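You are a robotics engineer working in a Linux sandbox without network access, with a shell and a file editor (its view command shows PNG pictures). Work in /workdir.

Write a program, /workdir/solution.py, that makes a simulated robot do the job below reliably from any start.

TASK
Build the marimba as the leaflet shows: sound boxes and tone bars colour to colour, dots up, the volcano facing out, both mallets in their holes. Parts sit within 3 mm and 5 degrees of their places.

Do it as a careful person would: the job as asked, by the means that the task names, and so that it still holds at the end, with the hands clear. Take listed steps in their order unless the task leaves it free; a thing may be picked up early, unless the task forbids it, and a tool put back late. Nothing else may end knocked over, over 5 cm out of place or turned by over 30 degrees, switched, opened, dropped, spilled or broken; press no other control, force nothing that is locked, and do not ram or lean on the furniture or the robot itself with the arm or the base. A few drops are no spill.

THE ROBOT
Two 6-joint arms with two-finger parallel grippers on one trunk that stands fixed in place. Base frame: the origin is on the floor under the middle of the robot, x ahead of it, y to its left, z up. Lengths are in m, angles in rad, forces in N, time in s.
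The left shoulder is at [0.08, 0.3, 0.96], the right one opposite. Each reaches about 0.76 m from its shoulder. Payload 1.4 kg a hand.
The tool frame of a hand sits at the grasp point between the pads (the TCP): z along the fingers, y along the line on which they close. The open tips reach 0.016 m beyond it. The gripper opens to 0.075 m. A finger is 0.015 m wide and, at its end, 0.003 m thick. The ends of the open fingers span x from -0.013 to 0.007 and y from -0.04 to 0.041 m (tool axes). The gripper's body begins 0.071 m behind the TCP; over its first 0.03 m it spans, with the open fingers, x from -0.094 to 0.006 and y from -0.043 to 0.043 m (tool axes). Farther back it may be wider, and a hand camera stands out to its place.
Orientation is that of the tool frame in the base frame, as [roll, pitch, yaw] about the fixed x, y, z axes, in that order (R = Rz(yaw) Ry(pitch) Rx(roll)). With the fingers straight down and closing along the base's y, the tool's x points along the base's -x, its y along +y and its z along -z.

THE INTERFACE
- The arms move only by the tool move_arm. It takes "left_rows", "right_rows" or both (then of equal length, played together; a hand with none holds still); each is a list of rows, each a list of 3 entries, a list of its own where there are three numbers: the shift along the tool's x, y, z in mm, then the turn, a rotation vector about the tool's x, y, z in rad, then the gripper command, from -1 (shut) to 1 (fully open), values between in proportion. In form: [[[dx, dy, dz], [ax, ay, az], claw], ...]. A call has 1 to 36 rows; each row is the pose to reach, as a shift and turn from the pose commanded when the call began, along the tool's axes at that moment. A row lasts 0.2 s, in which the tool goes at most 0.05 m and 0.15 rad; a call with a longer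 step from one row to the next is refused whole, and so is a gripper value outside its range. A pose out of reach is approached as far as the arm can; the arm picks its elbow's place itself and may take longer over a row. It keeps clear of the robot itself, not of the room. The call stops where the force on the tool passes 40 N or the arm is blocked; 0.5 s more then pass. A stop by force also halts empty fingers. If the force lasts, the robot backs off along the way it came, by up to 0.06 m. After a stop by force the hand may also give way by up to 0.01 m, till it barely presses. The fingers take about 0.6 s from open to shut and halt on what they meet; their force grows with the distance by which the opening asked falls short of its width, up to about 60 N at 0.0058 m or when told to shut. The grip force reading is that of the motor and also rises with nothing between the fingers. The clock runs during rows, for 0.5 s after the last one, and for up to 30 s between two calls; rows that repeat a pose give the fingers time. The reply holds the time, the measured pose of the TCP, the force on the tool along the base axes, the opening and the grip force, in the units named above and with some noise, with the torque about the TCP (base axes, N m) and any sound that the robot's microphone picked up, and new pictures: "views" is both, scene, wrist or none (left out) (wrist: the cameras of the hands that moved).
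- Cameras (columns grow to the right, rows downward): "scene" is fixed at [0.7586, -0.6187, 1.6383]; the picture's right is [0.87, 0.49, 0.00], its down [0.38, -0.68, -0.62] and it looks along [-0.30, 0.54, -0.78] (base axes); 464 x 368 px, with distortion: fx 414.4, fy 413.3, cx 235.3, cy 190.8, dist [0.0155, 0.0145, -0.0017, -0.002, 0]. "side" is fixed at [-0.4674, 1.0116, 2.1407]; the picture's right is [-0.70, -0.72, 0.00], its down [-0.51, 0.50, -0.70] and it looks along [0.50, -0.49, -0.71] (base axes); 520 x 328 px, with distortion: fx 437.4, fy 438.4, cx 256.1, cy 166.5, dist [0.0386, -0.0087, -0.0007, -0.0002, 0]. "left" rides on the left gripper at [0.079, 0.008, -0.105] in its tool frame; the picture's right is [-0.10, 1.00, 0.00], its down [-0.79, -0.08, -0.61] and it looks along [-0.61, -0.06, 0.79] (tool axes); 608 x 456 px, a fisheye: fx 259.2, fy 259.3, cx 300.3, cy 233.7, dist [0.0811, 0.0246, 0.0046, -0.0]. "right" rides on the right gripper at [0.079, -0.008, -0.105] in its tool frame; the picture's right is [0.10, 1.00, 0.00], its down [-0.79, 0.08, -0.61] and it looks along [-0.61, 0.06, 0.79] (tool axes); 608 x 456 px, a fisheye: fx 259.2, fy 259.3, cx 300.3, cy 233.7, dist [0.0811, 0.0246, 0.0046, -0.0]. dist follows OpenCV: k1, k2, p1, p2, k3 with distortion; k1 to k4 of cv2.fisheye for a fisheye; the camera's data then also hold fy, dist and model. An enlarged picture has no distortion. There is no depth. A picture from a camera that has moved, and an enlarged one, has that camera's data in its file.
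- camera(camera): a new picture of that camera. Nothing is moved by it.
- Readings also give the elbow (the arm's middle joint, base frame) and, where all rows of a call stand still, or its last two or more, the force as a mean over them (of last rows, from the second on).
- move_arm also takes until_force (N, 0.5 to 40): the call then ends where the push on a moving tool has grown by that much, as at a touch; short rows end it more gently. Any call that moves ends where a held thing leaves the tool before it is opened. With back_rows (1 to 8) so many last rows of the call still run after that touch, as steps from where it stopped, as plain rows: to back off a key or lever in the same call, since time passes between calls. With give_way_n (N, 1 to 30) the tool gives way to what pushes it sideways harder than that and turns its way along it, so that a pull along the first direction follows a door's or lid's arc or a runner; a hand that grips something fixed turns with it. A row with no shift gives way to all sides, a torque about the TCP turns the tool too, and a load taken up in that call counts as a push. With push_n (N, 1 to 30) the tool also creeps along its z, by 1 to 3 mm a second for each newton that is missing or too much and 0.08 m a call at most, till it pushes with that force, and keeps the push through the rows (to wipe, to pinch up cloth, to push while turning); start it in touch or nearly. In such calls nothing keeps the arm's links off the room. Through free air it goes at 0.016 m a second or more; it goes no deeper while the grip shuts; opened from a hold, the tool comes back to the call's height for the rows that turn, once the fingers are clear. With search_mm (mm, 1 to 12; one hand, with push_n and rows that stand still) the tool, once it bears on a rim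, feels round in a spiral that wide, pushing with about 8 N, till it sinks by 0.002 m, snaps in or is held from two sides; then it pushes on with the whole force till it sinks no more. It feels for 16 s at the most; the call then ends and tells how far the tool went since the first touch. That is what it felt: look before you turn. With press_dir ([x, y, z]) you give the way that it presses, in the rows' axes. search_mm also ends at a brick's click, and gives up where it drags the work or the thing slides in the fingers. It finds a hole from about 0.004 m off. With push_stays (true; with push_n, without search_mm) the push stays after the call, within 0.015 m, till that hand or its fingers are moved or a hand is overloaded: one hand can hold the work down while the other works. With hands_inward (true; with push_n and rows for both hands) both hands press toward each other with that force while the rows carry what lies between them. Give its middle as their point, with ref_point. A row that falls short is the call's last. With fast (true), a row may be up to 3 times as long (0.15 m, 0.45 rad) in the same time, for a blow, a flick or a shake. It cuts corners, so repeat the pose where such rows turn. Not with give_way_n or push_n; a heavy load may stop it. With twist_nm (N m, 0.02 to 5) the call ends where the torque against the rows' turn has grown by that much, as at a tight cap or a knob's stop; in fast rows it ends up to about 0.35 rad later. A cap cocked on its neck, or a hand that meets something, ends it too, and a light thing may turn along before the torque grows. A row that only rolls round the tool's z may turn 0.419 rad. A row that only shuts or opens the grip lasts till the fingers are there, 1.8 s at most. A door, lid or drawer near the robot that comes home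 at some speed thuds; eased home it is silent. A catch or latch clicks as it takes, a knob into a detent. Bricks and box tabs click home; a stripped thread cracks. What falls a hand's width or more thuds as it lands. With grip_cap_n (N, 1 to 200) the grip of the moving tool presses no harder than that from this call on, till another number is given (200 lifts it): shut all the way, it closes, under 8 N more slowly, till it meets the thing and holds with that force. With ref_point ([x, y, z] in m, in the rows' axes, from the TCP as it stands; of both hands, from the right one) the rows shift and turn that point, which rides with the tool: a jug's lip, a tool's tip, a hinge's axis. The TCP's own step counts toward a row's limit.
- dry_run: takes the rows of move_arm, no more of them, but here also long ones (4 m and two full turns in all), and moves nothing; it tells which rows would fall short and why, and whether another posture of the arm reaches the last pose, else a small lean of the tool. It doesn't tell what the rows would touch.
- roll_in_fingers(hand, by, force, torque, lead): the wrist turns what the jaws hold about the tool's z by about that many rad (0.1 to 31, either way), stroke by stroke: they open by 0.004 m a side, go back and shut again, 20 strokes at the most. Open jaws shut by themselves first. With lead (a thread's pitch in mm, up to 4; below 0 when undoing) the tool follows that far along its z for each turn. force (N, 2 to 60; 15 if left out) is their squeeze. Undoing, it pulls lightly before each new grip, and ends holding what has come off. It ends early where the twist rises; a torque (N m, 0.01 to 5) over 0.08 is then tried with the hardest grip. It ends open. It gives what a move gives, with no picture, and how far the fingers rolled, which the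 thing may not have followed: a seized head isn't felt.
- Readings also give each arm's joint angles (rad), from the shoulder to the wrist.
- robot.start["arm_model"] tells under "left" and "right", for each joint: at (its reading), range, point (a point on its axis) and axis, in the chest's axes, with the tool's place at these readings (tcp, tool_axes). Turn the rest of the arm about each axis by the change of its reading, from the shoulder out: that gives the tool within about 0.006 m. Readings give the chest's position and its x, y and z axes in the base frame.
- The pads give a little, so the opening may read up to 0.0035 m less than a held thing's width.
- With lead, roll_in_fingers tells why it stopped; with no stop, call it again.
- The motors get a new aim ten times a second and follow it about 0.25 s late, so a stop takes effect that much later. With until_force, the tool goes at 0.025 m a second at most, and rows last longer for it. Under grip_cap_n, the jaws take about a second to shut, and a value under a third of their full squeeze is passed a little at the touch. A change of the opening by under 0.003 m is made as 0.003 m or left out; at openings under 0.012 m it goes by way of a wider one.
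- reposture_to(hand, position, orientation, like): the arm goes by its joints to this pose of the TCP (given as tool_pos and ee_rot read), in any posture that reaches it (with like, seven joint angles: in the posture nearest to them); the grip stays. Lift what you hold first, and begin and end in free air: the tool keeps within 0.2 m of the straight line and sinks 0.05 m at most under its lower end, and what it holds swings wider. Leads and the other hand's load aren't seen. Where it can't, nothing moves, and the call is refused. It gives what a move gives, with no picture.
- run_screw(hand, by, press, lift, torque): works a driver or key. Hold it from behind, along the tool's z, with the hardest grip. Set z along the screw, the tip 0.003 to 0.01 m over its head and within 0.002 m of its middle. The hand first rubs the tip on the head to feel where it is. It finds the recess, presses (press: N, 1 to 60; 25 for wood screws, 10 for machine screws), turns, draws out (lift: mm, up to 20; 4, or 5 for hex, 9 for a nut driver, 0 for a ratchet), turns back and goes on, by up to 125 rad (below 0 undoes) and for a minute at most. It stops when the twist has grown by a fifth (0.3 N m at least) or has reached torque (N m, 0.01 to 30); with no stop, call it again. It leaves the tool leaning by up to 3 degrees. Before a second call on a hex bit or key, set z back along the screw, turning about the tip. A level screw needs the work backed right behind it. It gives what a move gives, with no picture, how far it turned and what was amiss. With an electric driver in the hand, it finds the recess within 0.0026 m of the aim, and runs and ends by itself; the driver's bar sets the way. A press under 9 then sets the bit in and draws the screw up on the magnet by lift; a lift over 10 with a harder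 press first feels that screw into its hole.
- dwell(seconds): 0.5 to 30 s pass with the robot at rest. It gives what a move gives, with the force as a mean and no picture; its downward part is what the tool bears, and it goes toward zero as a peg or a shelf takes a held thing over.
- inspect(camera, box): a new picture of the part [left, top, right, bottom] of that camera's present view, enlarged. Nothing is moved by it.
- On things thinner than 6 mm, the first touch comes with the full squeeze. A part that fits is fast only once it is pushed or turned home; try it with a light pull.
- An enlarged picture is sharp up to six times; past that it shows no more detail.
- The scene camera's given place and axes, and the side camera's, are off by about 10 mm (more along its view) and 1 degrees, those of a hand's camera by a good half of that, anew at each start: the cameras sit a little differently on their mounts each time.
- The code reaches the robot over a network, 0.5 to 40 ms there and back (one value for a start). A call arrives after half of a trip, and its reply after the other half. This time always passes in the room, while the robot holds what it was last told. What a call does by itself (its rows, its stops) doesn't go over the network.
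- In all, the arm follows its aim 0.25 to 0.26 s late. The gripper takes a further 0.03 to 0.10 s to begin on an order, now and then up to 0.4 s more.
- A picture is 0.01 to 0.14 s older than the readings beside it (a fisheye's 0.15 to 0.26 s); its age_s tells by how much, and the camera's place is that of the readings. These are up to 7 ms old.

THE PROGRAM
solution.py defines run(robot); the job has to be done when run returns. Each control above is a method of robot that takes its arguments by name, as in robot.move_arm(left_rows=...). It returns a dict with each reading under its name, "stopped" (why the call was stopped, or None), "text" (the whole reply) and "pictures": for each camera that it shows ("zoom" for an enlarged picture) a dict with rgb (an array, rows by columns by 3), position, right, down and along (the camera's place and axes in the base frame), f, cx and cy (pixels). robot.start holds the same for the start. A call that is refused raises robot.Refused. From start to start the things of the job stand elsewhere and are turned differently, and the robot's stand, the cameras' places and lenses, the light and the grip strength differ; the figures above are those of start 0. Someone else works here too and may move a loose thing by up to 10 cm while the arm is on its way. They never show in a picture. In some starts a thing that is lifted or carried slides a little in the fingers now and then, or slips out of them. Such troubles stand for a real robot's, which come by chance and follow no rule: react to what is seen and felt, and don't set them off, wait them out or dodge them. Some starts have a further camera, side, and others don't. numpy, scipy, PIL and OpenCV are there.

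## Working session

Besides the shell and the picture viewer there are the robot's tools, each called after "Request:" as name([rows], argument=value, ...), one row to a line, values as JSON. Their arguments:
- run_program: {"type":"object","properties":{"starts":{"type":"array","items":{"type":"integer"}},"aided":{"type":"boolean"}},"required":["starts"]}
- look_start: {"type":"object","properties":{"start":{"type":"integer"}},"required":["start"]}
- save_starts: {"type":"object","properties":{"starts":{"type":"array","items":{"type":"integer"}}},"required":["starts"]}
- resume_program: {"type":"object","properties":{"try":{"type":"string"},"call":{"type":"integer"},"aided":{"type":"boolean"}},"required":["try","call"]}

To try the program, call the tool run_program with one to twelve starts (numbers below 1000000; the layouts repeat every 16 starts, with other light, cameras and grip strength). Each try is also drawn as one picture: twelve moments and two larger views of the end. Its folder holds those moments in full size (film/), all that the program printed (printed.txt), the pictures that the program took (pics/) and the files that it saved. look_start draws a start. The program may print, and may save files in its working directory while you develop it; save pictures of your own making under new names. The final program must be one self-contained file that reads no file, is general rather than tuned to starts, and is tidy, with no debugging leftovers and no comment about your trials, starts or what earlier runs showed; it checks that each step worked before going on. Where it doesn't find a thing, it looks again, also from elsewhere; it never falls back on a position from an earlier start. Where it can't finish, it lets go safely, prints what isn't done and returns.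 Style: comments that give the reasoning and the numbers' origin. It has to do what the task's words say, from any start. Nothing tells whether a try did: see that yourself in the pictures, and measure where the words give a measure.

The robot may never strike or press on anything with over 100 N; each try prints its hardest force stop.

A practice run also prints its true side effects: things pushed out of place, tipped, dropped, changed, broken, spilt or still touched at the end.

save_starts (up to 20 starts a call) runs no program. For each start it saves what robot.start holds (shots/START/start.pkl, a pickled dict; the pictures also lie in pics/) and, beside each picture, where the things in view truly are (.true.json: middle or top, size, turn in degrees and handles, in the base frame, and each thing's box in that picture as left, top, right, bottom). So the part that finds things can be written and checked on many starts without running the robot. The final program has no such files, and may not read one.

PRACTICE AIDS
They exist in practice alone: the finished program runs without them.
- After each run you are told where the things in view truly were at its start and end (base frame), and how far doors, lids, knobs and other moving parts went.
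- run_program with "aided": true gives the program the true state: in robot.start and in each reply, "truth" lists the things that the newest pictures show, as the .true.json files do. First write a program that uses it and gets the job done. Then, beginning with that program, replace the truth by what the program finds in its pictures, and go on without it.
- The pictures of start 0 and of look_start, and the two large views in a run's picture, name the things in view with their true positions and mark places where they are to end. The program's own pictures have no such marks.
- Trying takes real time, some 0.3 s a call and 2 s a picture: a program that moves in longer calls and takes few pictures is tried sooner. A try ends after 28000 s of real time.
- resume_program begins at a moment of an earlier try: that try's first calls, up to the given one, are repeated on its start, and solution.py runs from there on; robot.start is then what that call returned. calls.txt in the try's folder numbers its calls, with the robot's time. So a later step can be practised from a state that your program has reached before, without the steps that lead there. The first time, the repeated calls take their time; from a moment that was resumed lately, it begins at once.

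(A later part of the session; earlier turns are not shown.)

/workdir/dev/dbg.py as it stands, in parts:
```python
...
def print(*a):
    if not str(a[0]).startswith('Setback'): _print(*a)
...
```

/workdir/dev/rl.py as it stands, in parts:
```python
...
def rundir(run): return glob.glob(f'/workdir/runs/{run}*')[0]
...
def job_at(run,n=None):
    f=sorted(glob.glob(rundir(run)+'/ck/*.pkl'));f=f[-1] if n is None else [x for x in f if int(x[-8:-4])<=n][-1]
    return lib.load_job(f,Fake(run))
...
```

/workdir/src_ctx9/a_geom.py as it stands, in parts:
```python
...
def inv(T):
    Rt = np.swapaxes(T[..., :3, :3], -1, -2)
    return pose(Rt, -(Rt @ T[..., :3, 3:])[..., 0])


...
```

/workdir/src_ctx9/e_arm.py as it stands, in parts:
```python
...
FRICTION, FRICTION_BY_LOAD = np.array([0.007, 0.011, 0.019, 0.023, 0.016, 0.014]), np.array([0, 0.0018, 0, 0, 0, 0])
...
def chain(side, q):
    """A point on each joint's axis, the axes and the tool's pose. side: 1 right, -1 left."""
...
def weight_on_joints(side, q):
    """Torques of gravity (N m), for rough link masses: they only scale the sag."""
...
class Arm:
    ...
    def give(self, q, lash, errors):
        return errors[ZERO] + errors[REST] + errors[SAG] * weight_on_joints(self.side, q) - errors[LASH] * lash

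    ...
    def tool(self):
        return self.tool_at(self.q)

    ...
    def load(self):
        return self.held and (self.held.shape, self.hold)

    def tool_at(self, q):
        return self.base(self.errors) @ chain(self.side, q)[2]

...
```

```bash
cd /workdir; grep -E '^L14 ' /tmp/k1.txt; for s in 16 17 18 27 28 29 30 31; do echo "== $s"; grep END runs/019_start$s/log.txt | cut -c1-1100; grep SETBACK runs/019_start$s/log.txt | sed 's/ r[0-9]*\] SETBACK//' | tr '\n' ';' | cut -c1-1200; echo; done
```

```text
L14 seated 19 161s sim 914s .| yellowB R6.6 H H p0.4 | ASIDE blueB | greenB L5.5 H p0.9 [9.4] | drag orangeB R(1,106) | orangeB L4.9 H p0.9 .[28.5] [32.9] [13.0] [16.0,40.3,40.2,5.9,inf] | push rack L(38,-0) .[inf] [26.2] [inf,inf,inf,inf,14.2] | push frame L(22,-64) | purpleB L4.7 H H p0.9 [28.0] [28.0,inf,inf,13.3,18.6] | push rack L(-10,-24) [29.0] [16.7,40.2,40.3,11.0,16.4] | push rack L(-106,4) | pinkB R6.3 H p1.3 ......| blueb R5.1 H p1.3 .[5.5] | push pinkb L(-38,-5) ...
== 16
[618 t1086 r2338] END | yellowB R3.9h H p0.4 | redB R6.0h !97 | redB R6.3h H p0.4 | greenB R2.7 p1.1 !154 !158 !164 | greenB R3.6 !225 | greenB R2.3 p0.9 !236 !295 !341 !387 !433 !479 !525 !571 !617
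[97 t182 from close by the red box lies otherwise;[154 t277 the green box isn't where it should be;[158 t278 there is no room to lay the green box down;[164 t285 the right arm was stopped: stopped in row 13 (right hand): the held thing left the tool; the commanded pose is now the measured one;[225 t440 from close by the green box lies otherwise;[236 t458 the right arm was stopped: stopped in row 20 (right hand): the held thing left the tool; the commanded pose is now the measured one;[295 t561 the green box isn't in sight;[341 t644 the green box isn't in sight;[387 t721 the green box isn't in sight;[433 t793 the green box isn't in sight;[479 t865 the green box isn't in sight;[525 t938 the green box isn't in sight;[571 t1010 the green box isn't in sight;[617 t1080 the green box isn't in sight;

== 17
[525 t846 r1903] END | redB R6.8hh H H p0.8 | orangeB L0.5 p0.3 | yellowB R2.6h H p0.4 | drag greenB L(2,52) | drag greenB L(2,52) | drag greenB L(35,78) | greenB L4.3h H p0.4 | tealB L2.4h H p0.4 | purpleB R0.3 p0.1 | push blueB R(-21,-126) | push blueB R(-13,-127) | blueB R4.3h H p1.0 !446 H H p1.0 !493 !497 !501 !505 !509 !513 !517 !521 !525
[446 t730 the blue box can't be put in as it lies in the hand;[493 t811 the blue box isn't where it should be;[497 t814 the left arm has no clear way;[501 t818 the left arm has no clear way;[505 t823 the left arm has no clear way;[509 t827 the left arm has no clear way;[513 t832 the left arm has no clear way;[517 t836 the left arm has no clear way;[521 t841 the left arm has no clear way;[525 t846 the left arm has no clear way;

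== 18
[862 t1381 r3002] END | yellowB R5.1hh H H p0.9 | greenB L4.8h H p1.2 | push frame L(-31,-42) | redB L6.2h H p2.2 | push rack R(49,18) | orangeB L4.5h H p0.9 | tealB R0.6 p0.6 | blueB R0.5 p0.6 | purpleB R0.6 p0.6 | pinkB R0.4 p0.5 | panel L1.9 p0.6 | redb L3.0h H p0.2 | orangeb R5.1hh H H p0.8 | yellowb L3.2h H p0.2 | greenb R1.0 p0.4 | tealb L3.2h H p0.7 | blueb R0.9 p0.5 | purpleb R0.9 p0.5 | pinkb L1.0 p0.5 | firstM L0.4 p0.2 | secondM R0.6 p0.2

== 27
[933 t1448 r3157] END | redB R4.9h H p0.4 | orangeB L0.8 p0.6 | yellowB R4.2h H p0.6 | greenB L3.7h H p0.9 | tealB R5.0hh H H p1.0 | blueB R5.4hh H H p0.9 | purpleB R1.1 p0.5 | pinkB L3.5h H p0.7 | RAKE secondM L0.7 | push* stand L(-41,-32) lay | panel L0.9 p0.7 | push stand L(29,43) | orangeb R3.1h H p0.1 | yellowb L1.1 p0.8 | greenb R3.1h H p0.7 | push redb L(-29,-24) | redb L1.2 p0.3 | tealb L3.0h H p0.5 | blueb R1.1 p0.3 | purpleb R1.0 p0.3 | pinkb L3.1h H p0.6 | firstM R0.8 p0.3 | secondM L1.4 p0.2

== 28
[734 t1160 r2304] END | redB L2.2 p1.9 | yellowB R3.7h H p0.2 | greenB L3.1h H !134 H !140 H H p0.8 | RAKE firstM L0.7 | push* orangeB L(-22,104) | push* orangeB L(-48,71) lay | orangeB L2.8h H p0.7 | tealB R3.0h !321 !383 !433 !483 !533 !583 !633 !683 !733
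[134 t232 the green box isn't where it should be;[140 t236 the green box isn't where it should be;[321 t533 the fingers don't get round the teal box;[383 t638 the teal box isn't in sight;[433 t712 the teal box isn't in sight;[483 t786 the teal box isn't in sight;[533 t860 the teal box isn't in sight;[583 t933 the teal box isn't in sight;[633 t1008 the teal box isn't in sight;[683 t1081 the teal box isn't in sight;[733 t1156 the teal box isn't in sight;

== 29
[523 t876 r1829] END | redB L0.7 p0.3 | orangeB R3.4h H p0.6 | yellowB L1.4 p0.9 | greenB L3.1h H p1.0 | tealB R2.6h H p1.3 | drag pinkB R(1,-68) | push blueB R(1,-26) | drag pinkB R(1,-38) | pinkB R7.1h H p1.4 | push blueB L(9,-128) | blueB R5.0h H p0.8 | push frame L(9,-24) | push frame L(-44,-120) !476 | push frame L(-46,-120) !504 | push frame L(-2,-128) !523 !523 !523 !523 !523 !523 !523 !523 !523
[476 t756 the left arm was stopped: stopped in row 5 (left hand): the arm was blocked (hand on something outside); the commanded pose is now the measured one;[504 t833 the frame hardly moved;[523 t876 the left arm was stopped: stopped in row 4 (left hand): the arm was blocked (hand on something outside); the commanded pose is now the measured one;[523 t876 the left arm has no clear way;[523 t876 the left arm has no clear way;[523 t876 the left arm has no clear way;[523 t876 the left arm has no clear way;[523 t876 the left arm has no clear way;[523 t876 the left arm has no clear way;[523 t876 the left arm has no clear way;[523 t876 the left arm has no clear way;

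== 30
[841 t1605 r3176] END | redB L0.7 p0.4 | yellowB L6.2hh H H p0.3 | ASIDE blueB | greenB L4.6h H p1.0 | drag orangeB R(0,52) !267 | drag orangeB R(0,68) !288 | drag orangeB L(0,52) !304 | drag orangeB L(0,52) | push rack R(26,-0) | orangeB R2.7h H p0.6 | tealB R2.3h H p0.3 | blueB L2.4 p1.8 | purpleB L2.0 !491 | purpleB L2.6 p2.0 | push frame L(98,41) !552 | drag pinkB R(-3,-86) | push frame R(86,-1) !600 | push frame R(86,0) | pinkB R6.1h !638 | pinkB R7.0hh !666 | pinkB R7.0h !693 | pinkB R8.6h !720 | drag pinkB L(26,-28) | pinkB L2.6h H !776 H !796 H !815 H !833
[267 t443 the right arm was stopped: out of reach;[288 t494 the right arm was stopped: out of reach;[304 t545 the left arm was stopped: out of reach;[491 t874 the left arm was stopped: stopped in row 6 (left hand): the held thing left the tool; the commanded pose is now the measured one;[552 t981 the frame hardly moved;[600 t1107 the frame hardly moved;[638 t1186 the fingers don't get round the pink box;[666 t1251 the fingers don't get round the pink box;[693 t1311 the fingers don't get round the pink box;[720 t1373 the fingers don't get round the pink box;[776 t1481 the fingers don't get round the pink box;[796 t1516 the fingers don't get round the pink box;[815 t1552 the fingers don't get round the pink box;[833 t1584 the fingers don't get round the pink box;

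== 31
[436 t698 r1343] END !99 !147 !195 !243 !291 !339 !387 !435
[99 t172 the purple bar isn't in sight;[147 t247 the purple bar isn't in sight;[195 t324 the purple bar isn't in sight;[243 t398 the purple bar isn't in sight;[291 t471 the purple bar isn't in sight;[339 t545 the purple bar isn't in sight;[387 t617 the purple bar isn't in sight;[435 t692 the purple bar isn't in sight;
```

```bash
cd /workdir; awk '{n=substr($1,2)+0} n>=135 && n<=170' runs/019_start16/log.txt | cut -c1-260; cat dev/rl.py dev/rm.py dev/rp.py
```

```text
[138 t244 r588] doubt rack 0.47/83 colour 3.66
[138 t244 r589] doubt red box 0.46/145 colour 0.95
[138 t244 r589] look l 3 eye [ 0.1 -0.   0.8  0.  -1.1 -0.7] frame 0.75/933 0.2; rack 0.47/83 0.4; redB 0.46/145 0.9 
[138 t244 r589] lowered [-1.4 -0.5  0.4] zmax 0.4
[143 t250 r600] doubt rack 0.43/92 colour 3.66
[143 t250 r600] look l 3 eye [ 0.3 -0.1  0.3 -2.4 -0.6  0.5] frame 0.80/1211 0.2; rack 0.43/92 0.1; redB 0.73/261 0.8 
[143 t250 r600] put red box [0.1 0.9 0.5] 0.1deg
[143 t250 r601] DO | greenB R2.7
[147 t264 r619] look r 1 eye [ 1.   0.3  1.1  1.1 -0.2 -0.7] frame 0.84/91 0.1; greenB 0.78/55 0.3 
[149 t268 r622] reached green box miss 1.4 room 5.0 open 48 off(tool) [-0.1 -0.1 -1.4] q [1.32, 1.28, 0.85, -0.12, 2.7, 0.44]
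[150 t269 r625] closed 29.2/30.0
[152 t272 r632] doubt frame 0.39/108 colour -0.10
[152 t272 r632] doubt rack 0.03/127 colour 2.53
[152 t272 r632] doubt purple box 0.20/59 colour 1.93
[152 t272 r632] look r 1 eye [-0.2 -0.1 -1.2 -0.1  2.4  1.6] frame 0.39/108 0.1; rack 0.03/127 0.0; greenB 0.61/118 2.1; tealB 0.04/32 0.0; purpleB 0.20/59 0.3; tealb 0.10/32 0.0; redb 0.00/37 0.0; panel 0.01/30 0.0 
[152 t272 r632] DO p1.1
[154 t277 r647] doubt frame 0.00/453 colour 2.55
[154 t277 r647] doubt green box 0.34/94 colour -1.50
[154 t277 r647] look r 1 eye [0. 0. 0. 0. 0. 0.] frame 0.00/453 0.0; greenB 0.34/94 0.3; yellowB 0.00/85 SUS {'frame', 'green box'}
[154 t277 r647] SETBACK the green box isn't where it should be
[158 t278 r654] in hand green box 0.17012400528002541
[158 t278 r654] SETBACK there is no room to lay the green box down
[162 t280 r662] in hand green box 0.02607348780526039
[164 t285 r673] afresh right False
[164 t285 r673] SETBACK the right arm was stopped: stopped in row 13 (right hand): the held thing left the tool; the commanded pose is now the measured one
from d2 import *
exec(open('/workdir/dev/dbg.py').read().replace('Arm.send=send',''),lib.__dict__)
lib.TRACE=lambda *a:0
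np.set_printoptions(precision=2,suppress=True,linewidth=170)
def rundir(run): return glob.glob(f'/workdir/runs/{run}*')[0]
class Fake:
    Refused=Exception
    def __init__(s,run): s.run=run;s.queue=[]
    def inspect(s,camera,box): return {'pictures':{'zoom':load_pic(s.queue.pop(0))}}
def job_at(run,n=None):
    f=sorted(glob.glob(rundir(run)+'/ck/*.pkl'));f=f[-1] if n is None else [x for x in f if int(x[-8:-4])<=n][-1]
    return lib.load_job(f,Fake(run))
def pic_files(run): return sorted(glob.glob(rundir(run)+'/pics/*zoom*.png'))
_keys={}
def look_at(run,n):
    "things and views of the look that ended at call n"
    T,V,G=pickle.load(open(rundir(run)+f'/looks/{n:04d}.pkl','rb'));SHP=lib.shape_names();things={k:Thing(k,SHP[k],t) for k,t in T.items()};views=[]
    keys=_keys.setdefault(run,{})
    for cam,VT,f,c,R,O,key in V:
        if key not in keys:
            for f in sorted(pic_files(run),key=lambda f:abs(int(os.path.basename(f).split('_')[0])-n)):
                if f not in keys.values(): keys[cv2.imread(f)[::40,::40].sum()]=f
                if key in keys: break
        v=View(load_pic(keys[key]),cam,None,G[cam]);v.T=VT;v.riders=[Thing('robot',s,t) for s,t in zip(LINKS,R)];v.others=[Thing('robot',s,t) for s,t in zip(LINKS*2,O)];views.append(v)
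    return things,views
def looks_of(run): return [int(f[-8:-4]) for f in sorted(glob.glob(rundir(run)+'/looks/*.pkl'))]
def show(run,ns,out='/workdir/v/s.png',H=400,names=None,raw=False):
    rows=[]
    for n in ns:
        n=min(looks_of(run),key=lambda k:abs(k-n));things,views=look_at(run,n);sc=list(things.values());so=[t for t in sc if t.name not in('table','trunk','leaflet') and (not names or t.name in names)];ims=[]
        for v in views:
            k=H/v.size[1];im=cv2.resize(v.raw[:,:,::-1],None,fx=k,fy=k,interpolation=cv2.INTER_AREA) if raw else overlay(v,so,sc,scale=k,spacing=4/k)
            ims.append(np.ascontiguousarray(im[:H]))
        cv2.putText(ims[0],str(n),(5,20),0,.7,(0,255,255),2);rows.append(np.hstack([np.pad(i,((0,H-len(i)),(0,0),(0,0))) for i in ims]))
    W=max(1600,max(r.shape[1] for r in rows));lines=[[]]
    for r in rows:
        if sum(x.shape[1] for x in lines[-1])+r.shape[1]>W: lines.append([])
        lines[-1].append(r)
    lines=[np.hstack(l) for l in lines];W=max(l.shape[1] for l in lines)
    cv2.imwrite(out,np.vstack([np.pad(l,((0,0),(0,W-l.shape[1]),(0,0))) for l in lines]))
if __name__=='__main__':
    a=sys.argv[2:];show(sys.argv[1],[int(x) for x in a if x.isdigit()],raw='raw' in a,H=next((int(x[1:]) for x in a if x[0]=='H'),400))
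"looks of several runs side by side: RUN:N ..."
from rl import *
ims=[];H=next((int(x[1:]) for x in sys.argv[1:] if x[0]=='H'),330)
for a in sys.argv[1:]:
    if ':' not in a: continue
    run,n=a.split(':');n=max(k for k in looks_of(run) if k<=int(n));things,views=look_at(run,n);sc=list(things.values());so=[t for t in sc if t.name not in('table','trunk','leaflet')]
    for v in views[:(9 if 'all' in sys.argv else 1)]:
        k=H/v.size[1];im=np.ascontiguousarray(overlay(v,so,sc,scale=k,spacing=4/k)[:H]);im=np.pad(im,((0,H-len(im)),(0,0),(0,0)));cv2.putText(im,f'{run[-2:]}:{n}',(5,20),0,.6,(0,255,255),2);ims.append(im)
lines=[[]]
for r in ims:
    if sum(x.shape[1] for x in lines[-1])+r.shape[1]>1600: lines.append([])
    lines[-1].append(r)
lines=[np.hstack(l) for l in lines];W=max(l.shape[1] for l in lines)
cv2.imwrite('/workdir/v/s2.png',np.vstack([np.pad(l,((0,0),(0,W-l.shape[1]),(0,0))) for l in lines]))
"replay moves: RUN:a:b ..."
from rl import *
for arg in sys.argv[1:]:
    run,a,b=arg.split(':');a,b=int(a),int(b);job=job_at(run,b+4);w=job.world;M=pickle.load(open(rundir(run)+'/moves.pkl','rb'))
    n=max(k for k in looks_of(run) if k<=b);T=pickle.load(open(rundir(run)+f'/looks/{n:04d}.pkl','rb'))[0]
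    for k,t in T.items():
        if k in w.things: w[k].T=t
    print('==',arg)
    for n,side,m0,a0,aims,m1,held,fn in M:
        if a<=n<=b:
            arm=w.arms['right' if side==1 else 'left'];q=m1+arm.give(m1,np.zeros(6),arm.errors);tool=arm.tool_at(q);op=float(os.environ.get('OP',45))*MM
            B=arm_blocks(arm,q[None],op)[0];near=[]
            for t in w.scene:
                if t.shape is TABLE: continue
                d=clearance(B[:,None],solid([t]),.008)
                if d.min()<.005: near.append(f'{lib.short(t.name)}#{d.argmin()}:{d.min()*1000:.1f}')
            print(n,fn,len(aims),'tcp',tool[:3,3]*1000,'aim-read',np.round((aims[-1]-m1)*1000).astype(int),'low %.1f'%((B[...,2].min()-TABLE_TOP)*1000),*near)
    print('tool z',tool[:3,2],'y',tool[:3,1])
```

View /workdir/runs/019_start16/film.png

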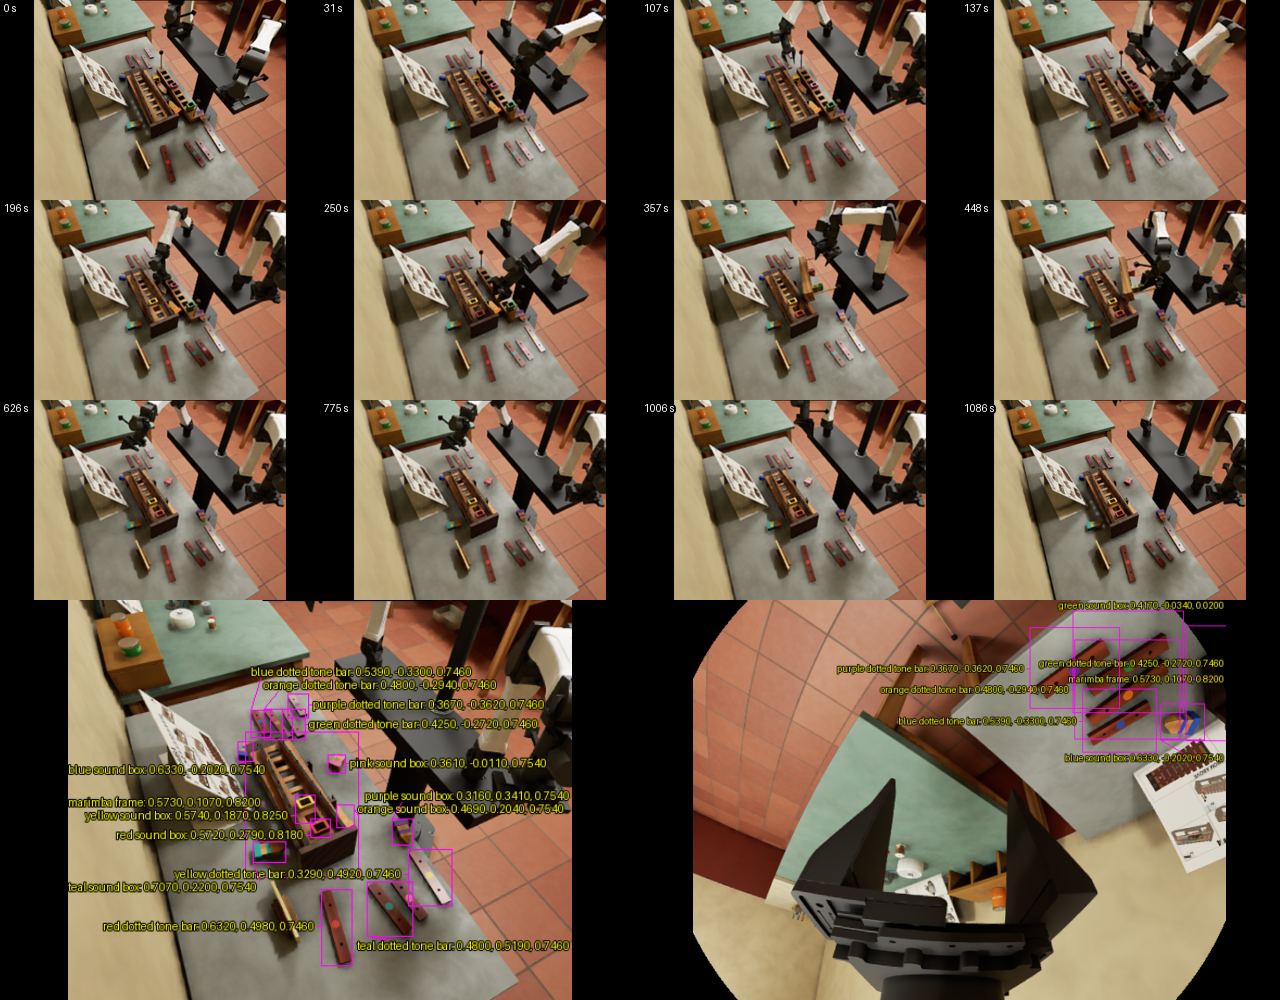

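```bash
cd /workdir/dev; export OMP_NUM_THREADS=1; python rm.py 019_start16:147 019_start16:152 019_start16:154 H330; python rp.py 019_start16:144:153; ls ../runs/019_start16/film; sed -n 148,156p ../runs/019_start16/calls.txt | cut -c1-200; grep -n "RACK" ../src/c_models.py | head; sed -n 1,75p ../src/c_models.py
```

```text
== 019_start16:144:153
144 follow 17 tcp [ 206.3   497.7  1057.51] aim-read [-12 -22 -16  19 -15 -14] low 303.8
146 follow 38 tcp [341.25 282.46 867.86] aim-read [ 10  28 -13 -42  17  -2] low 45.6 greenB#0:0.3
148 follow 7 tcp [360.55 282.76 845.54] aim-read [ -8  35 -29 -27 -19 -20] low 23.2 greenB#1:2.6
149 settle 3 tcp [360.35 283.47 845.98] aim-read [-10   2  -3   3 -23   2] low 23.7 greenB#0:1.9
150 grip 2 tcp [359.73 283.63 845.94] aim-read [-1 -1  2 -3 -2 -4] low 23.6 greenB#0:1.6
151 follow 9 tcp [359.21 277.32 874.56] aim-read [ -6 -70 -45  -2  -6 -29] low 56.1
153 follow 19 tcp [548.35 155.57 990.83] aim-read [ -4  34  40  21  -5 -45] low 161.4
tool z [ 0.99  0.02 -0.12] y [-0.01  1.    0.09]
00_0s.png
01_31s.png
02_107s.png
03_137s.png
04_196s.png
05_250s.png
06_357s.png
07_448s.png
08_626s.png
09_775s.png
10_1006s.png
11_1086s.png
148 266.6 s move_arm
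149 267.8 s move_arm
150 269.2 s move_arm
151 271.5 s move_arm
152 271.5 s inspect
153 276.6 s move_arm
154 276.6 s inspect
155 278.1 s move_arm
156 278.1 s inspect
132:FRAME, RACK = frame_shape(), rack_shape()
# ======================================================================================
# The kit, the furniture and the robot's own links, in mm, as measured in pictures of them
# ======================================================================================

TABLE_TOP = 0.74
DECK, RAIL, PIN_TOP, SILL = 117.0, 142.5, 161.0, 73.0
FINGER_TIP, MALLET_FOOT = 12.0, 29.0


def slot_x(k):
    """Where note k (0: red) sits along the frame: red at the tall wall, pink at the mallets' block."""
    return (k - 3.5) * 46


def bar_length(k):
    return 190 - 9 * k


def box_length(k):
    return 120 - 7 * k


def rail_y(x):
    """The rails run under the bars' nodes, which lie 0.224 of a bar's length from its ends."""
    return 0.276 * bar_length(x / 46 + 3.5)


def slotted(ends, middles, half_x, half_y, zs):
    """The webs of a plate between a row of slots."""
    xs = [ends[0]] + [x + side * half_x for x in middles for side in (-1, 1)] + [ends[1]]
    return [(cuboid(span, (-half_y, half_y), zs), "wood") for span in zip(xs[::2], xs[1::2])]


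def disc(x, y, z, radius, paint):
    return lathe(x, y, [(radius, z), (radius, z + 0.1)], 14), paint, "round"


def frame_shape():
    """x runs from the tall wall to the block; the panel's guides are on the -y side."""
    wall, deck_z = cuboid((-219, -201), (-84.5, 84.5), (0, RAIL)), (DECK - 9.5, DECK)
    pieces = [(wall, "dark"), (cuboid((-92, 92), (-89.4, -70), (SILL - 7, SILL)), "dark")]
    pieces += [(cuboid((200, 241.5), (-70, 70), zs), "dark") for zs in ((83, DECK), (0, 27.5))]
    pieces += slotted((-201, 200), slot_x(np.arange(8)), 14.7, 18.7, deck_z)
    blocks = [wall, pieces[1][0], cuboid((200, 241.5), (-70, 70), (0, DECK)), cuboid((-201, 200), (-70, 70), deck_z)]
    for s in (-1, 1):
        rail = np.array([(x, s * rail_y(x) + dy, z) for x in (-201, 200) for dy in (-5.3, 5.3) for z in (DECK, RAIL)])
        felt = np.c_[rail[:, :2], np.tile([RAIL, RAIL + 0.05], 4)]
        stretcher = cuboid((-201, 200), (s * 50, s * 66), (8, 24))
        pieces += [(rail, "wood"), (felt, "felt"), (stretcher, "dark"), disc(222, s * 32, DECK, 4.8, "hole"),
                   (cuboid((-201, 200), (s * 18.7, s * 70), deck_z), "wood"),
                   (cuboid((200, 241.5), (s * 52, s * 70), (27.5, 83)), "dark"),
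                   (cuboid((s * 81.7, s * 92), (-89.4, -70), (SILL, DECK)), "dark")]
        pieces += [(cuboid((s * 68.3, s * 81.7), ys, (SILL, DECK)), "dark") for ys in ((-89.4, -86), (-76.6, -70))]
        blocks += [rail, stretcher, cuboid((s * 68, s * 92), (-89.4, -70), (SILL, DECK))]
        for x in slot_x(np.arange(8)):
            y = s * rail_y(x)
            pieces.append((lathe(x, y, [(2.3, RAIL), (2.3, PIN_TOP - 4), (1.2, PIN_TOP - 0.5)], 8), "brass", "round"))
            blocks.append(cuboid((x - 2.5, x + 2.5), (y - 2.5, y + 2.5), (RAIL, PIN_TOP)))
    return Shape(pieces, blocks)


def rack_shape():
    pieces = [(cuboid((-240, 240), (-36, 36), (0, 6)), "wood")]
    pieces += slotted((-240, 240), (np.arange(8) - 3.5) * 50, 15.8, 19.9, (39, 49))
    for s in (-1, 1):
        pieces += [(cuboid((-240, 240), (s * 19.9, s * 30), (6, 49)), "wood"), disc(s * 222, 0, 49, 4.9, "hole")]
    return Shape(pieces, [pieces[0][0], cuboid((-240, 240), (-30, 30), (0, 49))])


def bar_shape(k):
    """The origin is in the middle, the dot on the +z side."""
    half = bar_length(k) / 2
    holes = [disc(0, s * rail_y(slot_x(k)), z, 3.5, "hole") for s in (-1, 1) for z in (6, -6.1)]
    return Shape([(cuboid((-15, 15), (-half, half), (-6, 6)), "bar"), disc(0, 0, 6, 10.7, COLOURS[k])] + holes)
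```

View /workdir/v/s2.png

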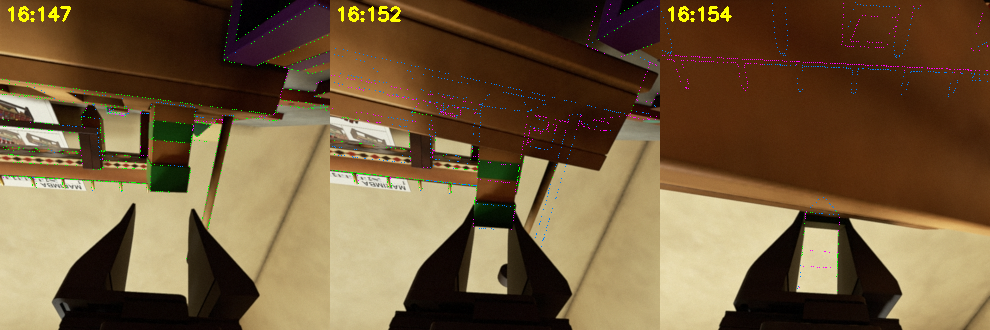

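```bash
cd /workdir/dev; export OMP_NUM_THREADS=1; cat > t1.py <<'E'
from rl import *
run='019_start16';job=job_at(run,152);w=job.world;M=pickle.load(open(rundir(run)+'/moves.pkl','rb'));T=pickle.load(open(rundir(run)+'/looks/0147.pkl','rb'))[0]
for n,side,m0,a0,aims,m1,held,fn in M:
    if 149<=n<=151:
        arm=w.arms['right'];tool=arm.tool_at(m1+arm.give(m1,np.zeros(6),arm.errors));print(n,inv(T['green box'])@tool)
print(inv(T['rack'])@T['green box'])
# lag on lifts
for run in sorted(glob.glob('/workdir/runs/01[89]_*')):
    M=pickle.load(open(run+'/moves.pkl','rb'));out=[]
    for a,b in zip(M,M[1:]):
        if a[7]=='grip' and b[7]=='follow' and b[6] and not a[6] and a[1]==b[1]:
            n,side,m0,a0,aims,m1,held,fn=b;lag=aims[-1]-m1;W=weight_on_joints(side,m1);fr=FRICTION+FRICTION_BY_LOAD*abs(W)
            ex=np.sign(lag)*np.maximum(abs(lag)-fr,0);p,ax,tool=chain(side,m1);J=np.cross(ax,tool[:3,3]-p)
            out.append(f'{n}:{(ex@J)[2]*1000:.0f}')
    print(run[-11:],*out)
E
python t1.py
```

```text
149 [[ 0.   -0.99 -0.15  0.  ]
 [-0.18 -0.15  0.97 -0.01]
 [-0.98  0.03 -0.17  0.05]
 [ 0.    0.    0.    1.  ]]
150 [[-0.   -0.99 -0.15  0.  ]
 [-0.18 -0.15  0.97 -0.01]
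 [-0.98  0.03 -0.17  0.05]
 [ 0.    0.    0.    1.  ]]
151 [[ 0.06 -0.99 -0.14  0.01]
 [-0.2  -0.15  0.97 -0.01]
 [-0.98 -0.03 -0.21  0.08]
 [ 0.    0.    0.    1.  ]]
[[ 1.    0.01 -0.   -0.17]
 [-0.01  1.   -0.   -0.  ]
 [ 0.    0.    1.    0.06]
 [ 0.    0.    0.    1.  ]]
018_start19 60:6 106:3 134:3 188:3 244:5 290:2 412:3 526:3 574:10 607:5 642:3 676:2 728:1 919:8 945:6 976:7 1032:0 1066:4
018_start20 57:9 99:2 148:4 201:2
018_start21 59:2 97:3 133:1 215:4 303:4 374:2 486:4 557:1
018_start22 58:6 85:5 128:2 172:7 203:5 243:2 310:3
018_start23 59:3 91:1 134:5 189:1 235:2 264:3 309:2 432:1 485:4 513:3 541:3 583:1 614:1 644:4 674:2 725:2 808:10 841:-0 904:1
018_start24 60:1 161:0 209:3 255:1 303:4 339:1 369:7 415:3 443:6 477:4 510:1 564:2 642:1 691:3 728:4 758:-0 806:6 845:8 877:4
018_start25 59:3 99:4 149:6 196:1 241:1 302:2 431:2 526:5 567:8 599:5 628:5 669:1 710:5 744:4 779:8 811:2 839:2 875:6 902:2
018_start26 57:5 94:8 115:4 178:2 221:3 255:4 293:2 351:7 443:8 484:5 513:9 547:4 595:4 627:2 666:7 716:2 749:4 809:4 835:1 863:8
019_start16 61:5 110:5 151:31 233:9
019_start17 62:2 115:3 145:2 265:2 306:3 351:2 429:7
019_start18 57:1 117:2 178:3 249:5 305:3 345:2 380:4 411:3 441:10 471:6 511:4 567:1 602:3 634:3 679:4 713:2 745:1 777:2 810:2
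019_start27 59:4 108:3 141:3 189:4 236:5 298:5 350:5 387:6 426:3 469:7 523:8 569:4 598:5 675:10 711:7 755:8 789:2 824:4 871:3 897:6
019_start28 57:3 88:2 131:2 202:2 265:6
019_start29 56:8 90:5 135:10 171:0 215:4 330:3 406:5
019_start30 113:7 142:5 196:5 219:3 367:7 413:5 458:4 491:84 509:3 761:7
019_start31
```

```bash
cd /workdir; awk '{n=substr($1,2)+0} n>=418 && n<=502' runs/019_start17/log.txt | grep -v doubt | cut -c1-210; cd dev; export OMP_NUM_THREADS=1; python rm.py 019_start17:446 019_start17:483 019_start17:487 019_start17:493 all H260
```

```text
[420 t677 r1449] look r 3 eye [-0.4 -0.1 -0.2  0.4  1.7 -0.9] frame 0.72/587 0.2; blueB 0.88/534 0.9 
[420 t677 r1449] nudged blue box went [ -13.6 -119.1    0. ] -7deg planned [ -12.1 -127.4    0. ] -0deg
[420 t677 r1449] DO | blueB R4.3h
[422 t682 r1457] look r 1 eye [-0.1 -0.2 -0.3 -1.1  0.4  0.2] frame 0.80/130 0.2; blueB 0.79/175 0.5 
[424 t684 r1460] look r 1 eye [ 0.3 -0.2  0.4 -0.8 -1.9 -0.5] frame 0.94/96 0.1; blueB 0.79/184 0.3 
[427 t689 r1466] reached blue box miss 2.9 room 5.0 open 55 off(tool) [-1.   0.4 -2.7] q [-0.1, 1.09, 1.01, 0.71, 1.45, 0.08]
[428 t690 r1467] closed 36.1/36.8
[430 t692 r1474] look r 1 eye [-0.2  0.1 -0.3  0.   0.9  0.1] frame 0.82/117 0.1; blueB 0.75/222 1.1 
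[430 t692 r1475] DO H
[432 t701 r1491] look r 1 eye [-0.1 -0.  -0.  -0.3  1.  -0.1] frame 0.78/306 0.1; blueB 0.80/222 0.4 
[434 t707 r1508] look l 1 eye [-0.2  0.1 -0.1  0.9  0.1 -1.6] frame 0.50/208 0.1; greenB 0.30/32; blueB 0.88/157 1.6 
[436 t710 r1513] look l 1 eye [ 0.3 -0.2  0.4 -1.8 -0.7  1.8] frame 0.49/196 0.2; greenB 0.32/28; blueB 0.79/178 0.4; yellowB 0.39/36; redB 0.02/29 
[439 t714 r1519] reached blue box miss 0.8 room 5.0 open 48 off(tool) [ 0.3  0.7 -0.1] q [0.96, 0.17, 2.31, -0.23, 1.88, 1.3]
[440 t715 r1521] closed 29.1/30.0
[444 t722 r1535] look l 1 eye [ 0.1  0.3 -0.1  1.7 -0.1 -0. ] frame 0.59/251 0.1; greenB 0.36/28; blueB 0.79/194 1.0; yellowB 0.45/32; redB 0.05/27 
[444 t722 r1536] DO p1.0
[446 t730 r1551] look l 1 eye [-0.5  0.8 -0.8  3.5  4.3  1.3] frame 0.80/432 0.7; blueB 0.73/174 3.1 
[446 t730 r1551] SETBACK the blue box can't be put in as it lies in the hand
[447 t731 r1554] DO H
[450 t741 r1578] look l 1 eye [ 0.  -0.2  0.   0.5  0.1 -0.7] frame 0.86/391 0.3; blueB 0.86/215 0.8 
[452 t746 r1590] look r 1 eye [-0.   0.   0.   0.7 -0.5  0.4] frame 0.80/162 0.0; blueB 0.89/168 0.9; firstM 0.49/49 0.1 
[454 t748 r1597] look r 1 eye [-0.2  0.   0.   0.5  1.   0.6] frame 0.80/126 0.1; blueB 0.91/196 0.2 
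[455 t750 r1601] reached blue box miss 1.4 room 5.0 open 55 off(tool) [-1.1 -0.  -0.6] q [0.38, 0.41, 1.8, 0.93, 0.69, 0.48]
[456 t752 r1604] closed 35.0/36.8
[461 t763 r1632] look r 1 eye [ 0.   0.  -0.1  0.2 -0.4 -0. ] frame 0.84/91 0.0; blueB 0.87/242 0.5 
[461 t763 r1633] DO H
[463 t767 r1646] look r 1 eye [ 0.   0.1  0.2  0.5 -3.2  1.6] frame 0.76/269 0.1; blueB 0.76/244 0.1 
[465 t775 r1666] look l 1 eye [ 0.5 -0.1  0.5  0.1 -2.5  0.3] frame 0.54/202 0.1; greenB 0.35/34; blueB 0.83/111 1.3; yellowB 0.47/38 
[467 t778 r1676] look l 1 eye [-0.1 -0.3  0.7 -1.4 -1.4 -1.5] frame 0.46/199 0.2; greenB 0.37/31; blueB 0.87/107 0.4; yellowB 0.42/29 
[468 t780 r1680] reached blue box miss 1.0 room 5.0 open 48 off(tool) [0.2 0.9 0.2] q [1.18, 0.31, 2.33, -0.53, 2.35, 1.71]
[469 t782 r1684] closed 28.8/30.0
[473 t789 r1700] look l 1 eye [ 0.1 -0.2  0.5 -1.  -1.1 -0.7] frame 0.49/191 0.1; blueB 0.93/138 1.1 
[473 t789 r1700] DO p1.0
[475 t796 r1715] look l 1 eye [ 0.4 -0.3  0.4 -2.  -0.9 -0.4] frame 0.77/414 0.4; blueB 0.94/135 0.1 
[479 t798 r1723] look l 3 eye [ 0.1 -0.1 -0.4  0.7  1.  -0.9] frame 0.73/1072 0.2; rack 0.30/145 0.1; blueB 0.88/320 0.3 
[482 t802 r1733] lined miss 0.9 moved 3.3
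[485 t802 r1738] look l 3 eye [ 0.1 -0.2 -0.  -0.7 -0.  -0.3] frame 0.73/1046 0.1; rack 0.31/148 0.1; blueB 0.87/314 0.1 
[488 t807 r1747] lined miss 0.6 moved 0.4
[493 t811 r1762] look l 3 eye [-0.1 -0.   1.1 -0.7 -0.9 -0.1] frame 0.77/821 0.4; rack 0.27/137 0.3; tealB 0.48/104; blueB 0.32/45 0.1 SUS {'blue box'}
[493 t811 r1762] SETBACK the blue box isn't where it should be
[497 t814 r1771] in hand blue box 0.11886649187264565
[497 t814 r1774] SETBACK the left arm has no clear way
[501 t818 r1791] in hand blue box 0.07587991359086542
[501 t818 r1794] SETBACK the left arm has no clear way
```

View /workdir/v/s2.png

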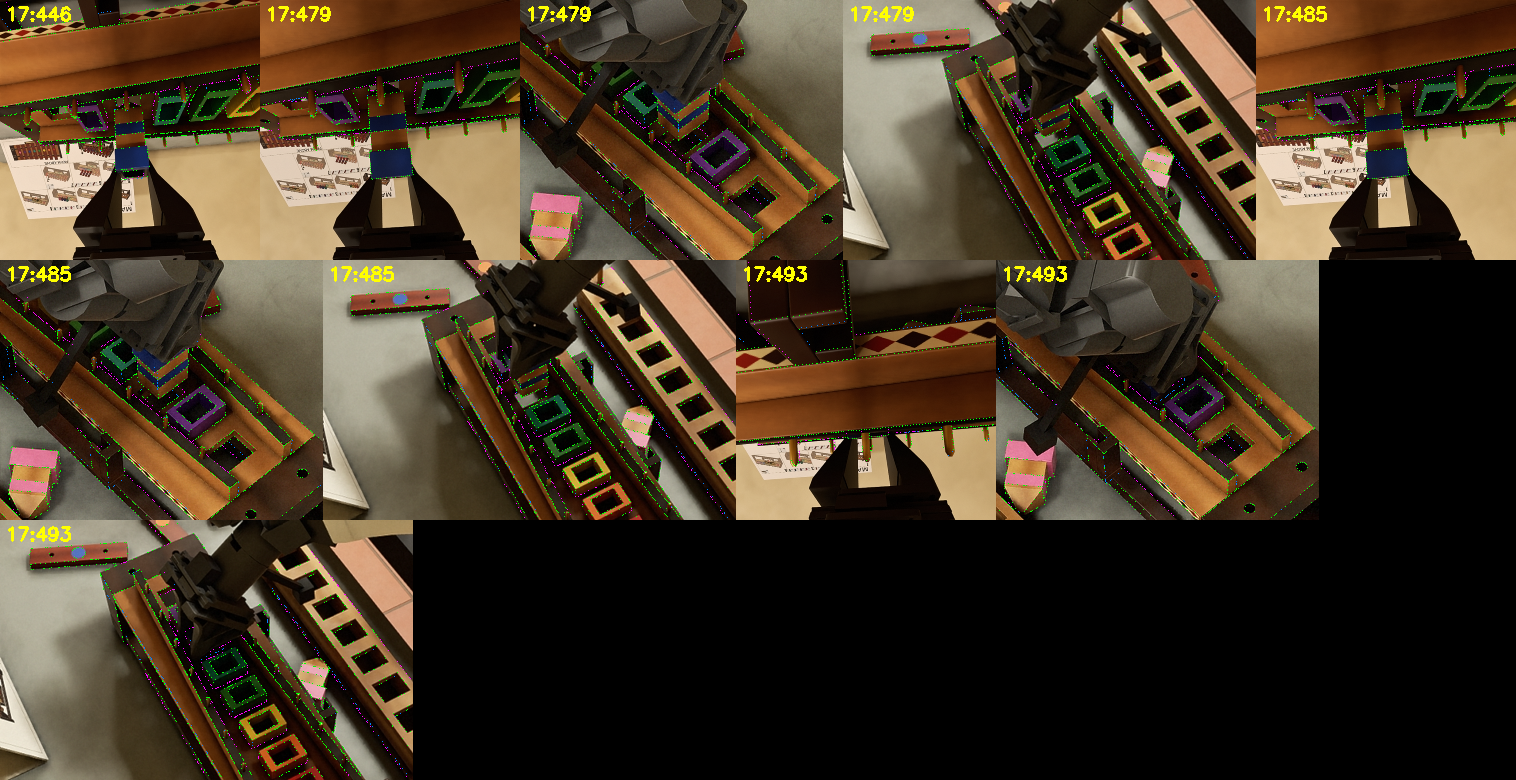

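```bash
cd /workdir; awk '{n=substr($1,2)+0} n>=436 && n<=524' runs/019_start29/log.txt | grep -v doubt | sed 's/eye \[[^]]*\]//' | cut -c1-170 | head -70; cd dev; export OMP_NUM_THREADS=1; OP=0 python rp.py 019_start29:468:476 019_start29:518:523 | cut -c1-200;  python rm.py 019_start29:468 019_start29:516 all H300
```

```text
[438 t678 r1400] look l 3  frame 0.65/738 0.2; blueB 0.65/161 0.5 
[438 t678 r1400] lowered [ 0.4 -1.1  1.4] zmax 1.4
[443 t683 r1411] look l 3  frame 0.70/959 0.2; blueB 0.78/192 1.0 
[443 t683 r1411] put blue box [-0.9 -0.4  0.7] 0.1deg
[443 t683 r1412] search purple box 1 1 inf 0.672 0.672
[443 t683 r1412] options [(inf)]
[443 t683 r1412] search purple box 1 1 inf 0.672 0.672
[443 t683 r1412] search purple box 1 1 inf 0.672 0.672
[443 t683 r1412] search purple box 1 1 inf 0.672 0.672
[443 t683 r1426] search frame 3 887 inf 0.103 0.077
[443 t683 r1426] options [(inf), (inf), (inf), (40.5)]
[443 t683 r1426] DO | push frame L(9,-24)
[447 t706 r1453] look l 3  frame 0.75/1076 0.0; stand 0.43/54 0.4 
[451 t713 r1462] haul [-0.5  4.2 -2.6] [ 2.1 -5.6  0. ] [-16.5, 5.2, -1.7]
[452 t714 r1465] haul [-1.5 -6.3 -3.5] [ 2.1 -5.  -0.4] [-17.7, 7.8, 0.8]
[453 t715 r1467] haul [  3.3 -15.8  -4.3] [ 1.9 -5.9 -0.8] [-18.1, 9.9, 2.9]
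[454 t717 r1471] haul [-9.3  8.6 -2.8] [ 2.3 -8.1 -1.4] [-7.0, 7.3, 1.0]
[461 t719 r1484] look l 3  frame 0.74/1068 0.2; stand 0.25/47 0.1 
[461 t719 r1484] nudged frame went [  6.4 -27.3   0. ] -1deg planned [  8.7 -24.5   0. ] -0deg
[461 t719 r1484] search purple box 1 1 inf 0.388 0.388
[461 t719 r1484] options [(inf)]
[461 t719 r1484] search purple box 1 1 inf 0.388 0.388
[461 t719 r1484] search purple box 1 1 inf 0.388 0.388
[461 t719 r1484] search purple box 1 1 inf 0.388 0.388
[461 t719 r1502] search frame 3 939 inf 0.103 0.073
[461 t719 r1502] options [(inf), (inf), (inf), (39.4)]
[461 t719 r1502] DO | push frame L(-44,-120)
[465 t740 r1521] look l 3  frame 0.72/842 0.3 
[468 t746 r1528] haul [ 0.9  4.9 -0.4] [-2.1 -5.6  0. ] [16.7, 7.2, -1.9]
[469 t747 r1531] haul [-1.4 -6.6 -1.6] [-1.9 -4.9 -0.1] [15.5, 7.3, 0.0]
[470 t748 r1534] haul [ -3.4 -17.5  -3.9] [-2.1 -5.9 -0.3] [14.4, 9.1, -0.3]
[471 t750 r1538] haul [ -2.3 -10.8  -7.8] [-2.6 -8.3 -0.8] [13.4, 10.4, 0.9]
[472 t751 r1542] haul [-1.8 -4.9 -9.8] [-2.9 -9.8 -1.9] [10.0, 12.5, 2.1]
[473 t752 r1546] haul [ -3.9  -5.4 -12.5] [ -3.2 -10.5  -3.3] [6.9, 17.3, 9.8]
[474 t754 r1550] haul [ -4.7  -6.7 -14.1] [ -3.7 -11.3  -5. ] [11.3, 13.8, 7.5]
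[476 t756 r1558] afresh left False
[476 t756 r1558] SETBACK the left arm was stopped: stopped in row 5 (left hand): the arm was blocked (hand on something outside); the commanded pose is now the measured o
[482 t772 r1584] look l 1  greenB 0.22/66; yellowB 0.16/77; redB 0.01/68; orangeB 0.19/82 SUS {'frame'}
[486 t788 r1609] look r 1  rack 0.44/189 0.2; blueB 0.10/57; pinkB 0.07/57; yellowB 0.31/27 SUS {'frame'}
[488 t791 r1615] look r 1  rack 0.46/68 0.2; tealB 0.07/56; blueB 0.04/80; pinkB 0.10/58; greenb 0.43/29 0.3 SUS {'frame'}
[488 t791 r1616] reviewed ['frame'] near missing []
[488 t791 r1617] search purple box 1 1 inf 0.305 0.305
[488 t791 r1617] options [(inf)]
[488 t791 r1617] search purple box 1 1 inf 0.305 0.305
[488 t791 r1617] search purple box 4 15 inf 0.305 0.305
[488 t791 r1617] search purple box 1 1 inf 0.305 0.305
[488 t791 r1634] search frame 3 1075 inf 0.103 0.03
[488 t791 r1634] options [(inf), (inf), (inf), (34.3)]
[488 t791 r1634] DO | push frame L(-46,-120)
[494 t824 r1679] look l 3  frame 0.72/840 0.9 
[497 t830 r1688] haul [9.2 2.4 9.8] [-2.1 -5.6  0. ] [11.5, 6.4, -2.8]
[504 t833 r1703] look l 3  frame 0.73/838 0.9 
[504 t833 r1703] nudged frame went [-0.  0.  0.] -0deg planned [ -44.4 -120.9    0. ] 0deg
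[504 t833 r1703] SETBACK the frame hardly moved
[504 t833 r1703] search purple box 1 1 inf 0.305 0.305
[504 t833 r1703] options [(inf)]
[504 t833 r1703] search purple box 1 1 inf 0.305 0.305
[504 t833 r1703] search purple box 1 1 inf 0.305 0.305
[504 t833 r1704] search purple box 1 1 inf 0.305 0.305
[504 t833 r1720] search frame 3 1087 inf 0.103 0.03
[504 t833 r1720] options [(inf), (inf), (inf), (34.7)]
[504 t833 r1720] DO | push frame L(-2,-128)
[508 t854 r1751] look l 3  frame 0.73/829 0.2 
[511 t860 r1760] haul [2.4 5.9 0.1] [-0.1 -6.   0. ] [-6.8, 7.8, 2.8]
[512 t862 r1763] haul [-0.7 -3.4 -3.4] [ 0.3 -5.2  0. ] [-14.6, 8.7, 0.8]
[513 t863 r1766] haul [ -0.2 -15.1  -3.3] [ 0.2 -5.7 -0.5] [-12.8, 13.5, 3.9]
[514 t864 r1771] haul [ -2.6 -10.4  -7.6] [ 0.1 -7.8 -0.9] [-16.5, 15.9, 7.5]
[515 t866 r1775] haul [ -5.1  -9.  -10. ] [-0.2 -9.2 -2. ] [-11.5, 16.6, 7.5]
[516 t867 r1780] haul [ -1.8   3.9 -10.8] [ -1.  -10.5  -3.4] [-8.1, 12.1, 3.4]
[517 t868 r1784] haul [ -0.3  -0.8 -10.3] [-1.2 -9.9 -4.9] [-12.3, 15.5, 6.2]
== 019_start29:468:476
468 follow 4 tcp [684.39 243.46 821.62] aim-read [ 53 -38  27  13 -49  17] low 67.9 frame#2:-7.5
469 follow 4 tcp [682.31 243.71 822.59] aim-read [ 64 -41  38   3 -52  12] low 68.9 frame#2:-7.5
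470 follow 4 tcp [679.9  242.4  824.91] aim-read [ 85 -30  25  22 -82  -5] low 71.2 frame#2:-8.1
471 follow 4 tcp [677.08 230.61 828.93] aim-read [  95  -13   19   36 -112    5] low 75.3 frame#1:-14.1
472 follow 4 tcp [672.87 215.25 830.87] aim-read [ 105   -5   32   48 -120   12] low 77.3 frame#1:-28.0
473 follow 4 tcp [670.65 203.65 833.61] aim-read [ 113    5   46   65 -124    0] low 80.0 frame#5:-29.4
474 follow 4 tcp [666.76 192.63 835.17] aim-read [ 119   30   33  120 -148    5] low 81.6 frame#3:-26.9 redB#2:0.3
476 follow 4 tcp [669.19 197.22 836.33] aim-read [ 157  103   57  207 -157   12] low 82.4 frame#5:-29.4 redB#2:4.9
tool z [ 0.67 -0.4  -0.62] y [0.7  0.62 0.35]
== 019_start29:518:523
518 follow 4 tcp [610.68 137.12 835.02] aim-read [114  90   1  -7 -94  28] low 80.8 frame#6:-21.1 redB#1:-20.4
519 follow 4 tcp [612.75 125.92 835.07] aim-read [ 123   92   17  -37 -125   15] low 80.8 frame#1:-16.2 redB#1:-27.0
520 follow 4 tcp [616.22 109.91 834.54] aim-read [ 131   86   41  -34 -130    6] low 80.3 frame#1:-17.0 redB#5:-26.0 orangeB#1:-2.2
521 follow 4 tcp [613.95  96.37 833.48] aim-read [ 142  101   33   10 -130   20] low 79.3 frame#1:-18.0 redB#6:-20.8 orangeB#1:-15.0
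523 follow 4 tcp [618.18  93.68 834.85] aim-read [ 159  101   62   26 -151    6] low 80.6 frame#1:-16.7 redB#6:-19.3 orangeB#1:-18.2
tool z [ 0.36 -0.44 -0.82] y [0.85 0.52 0.09]
```

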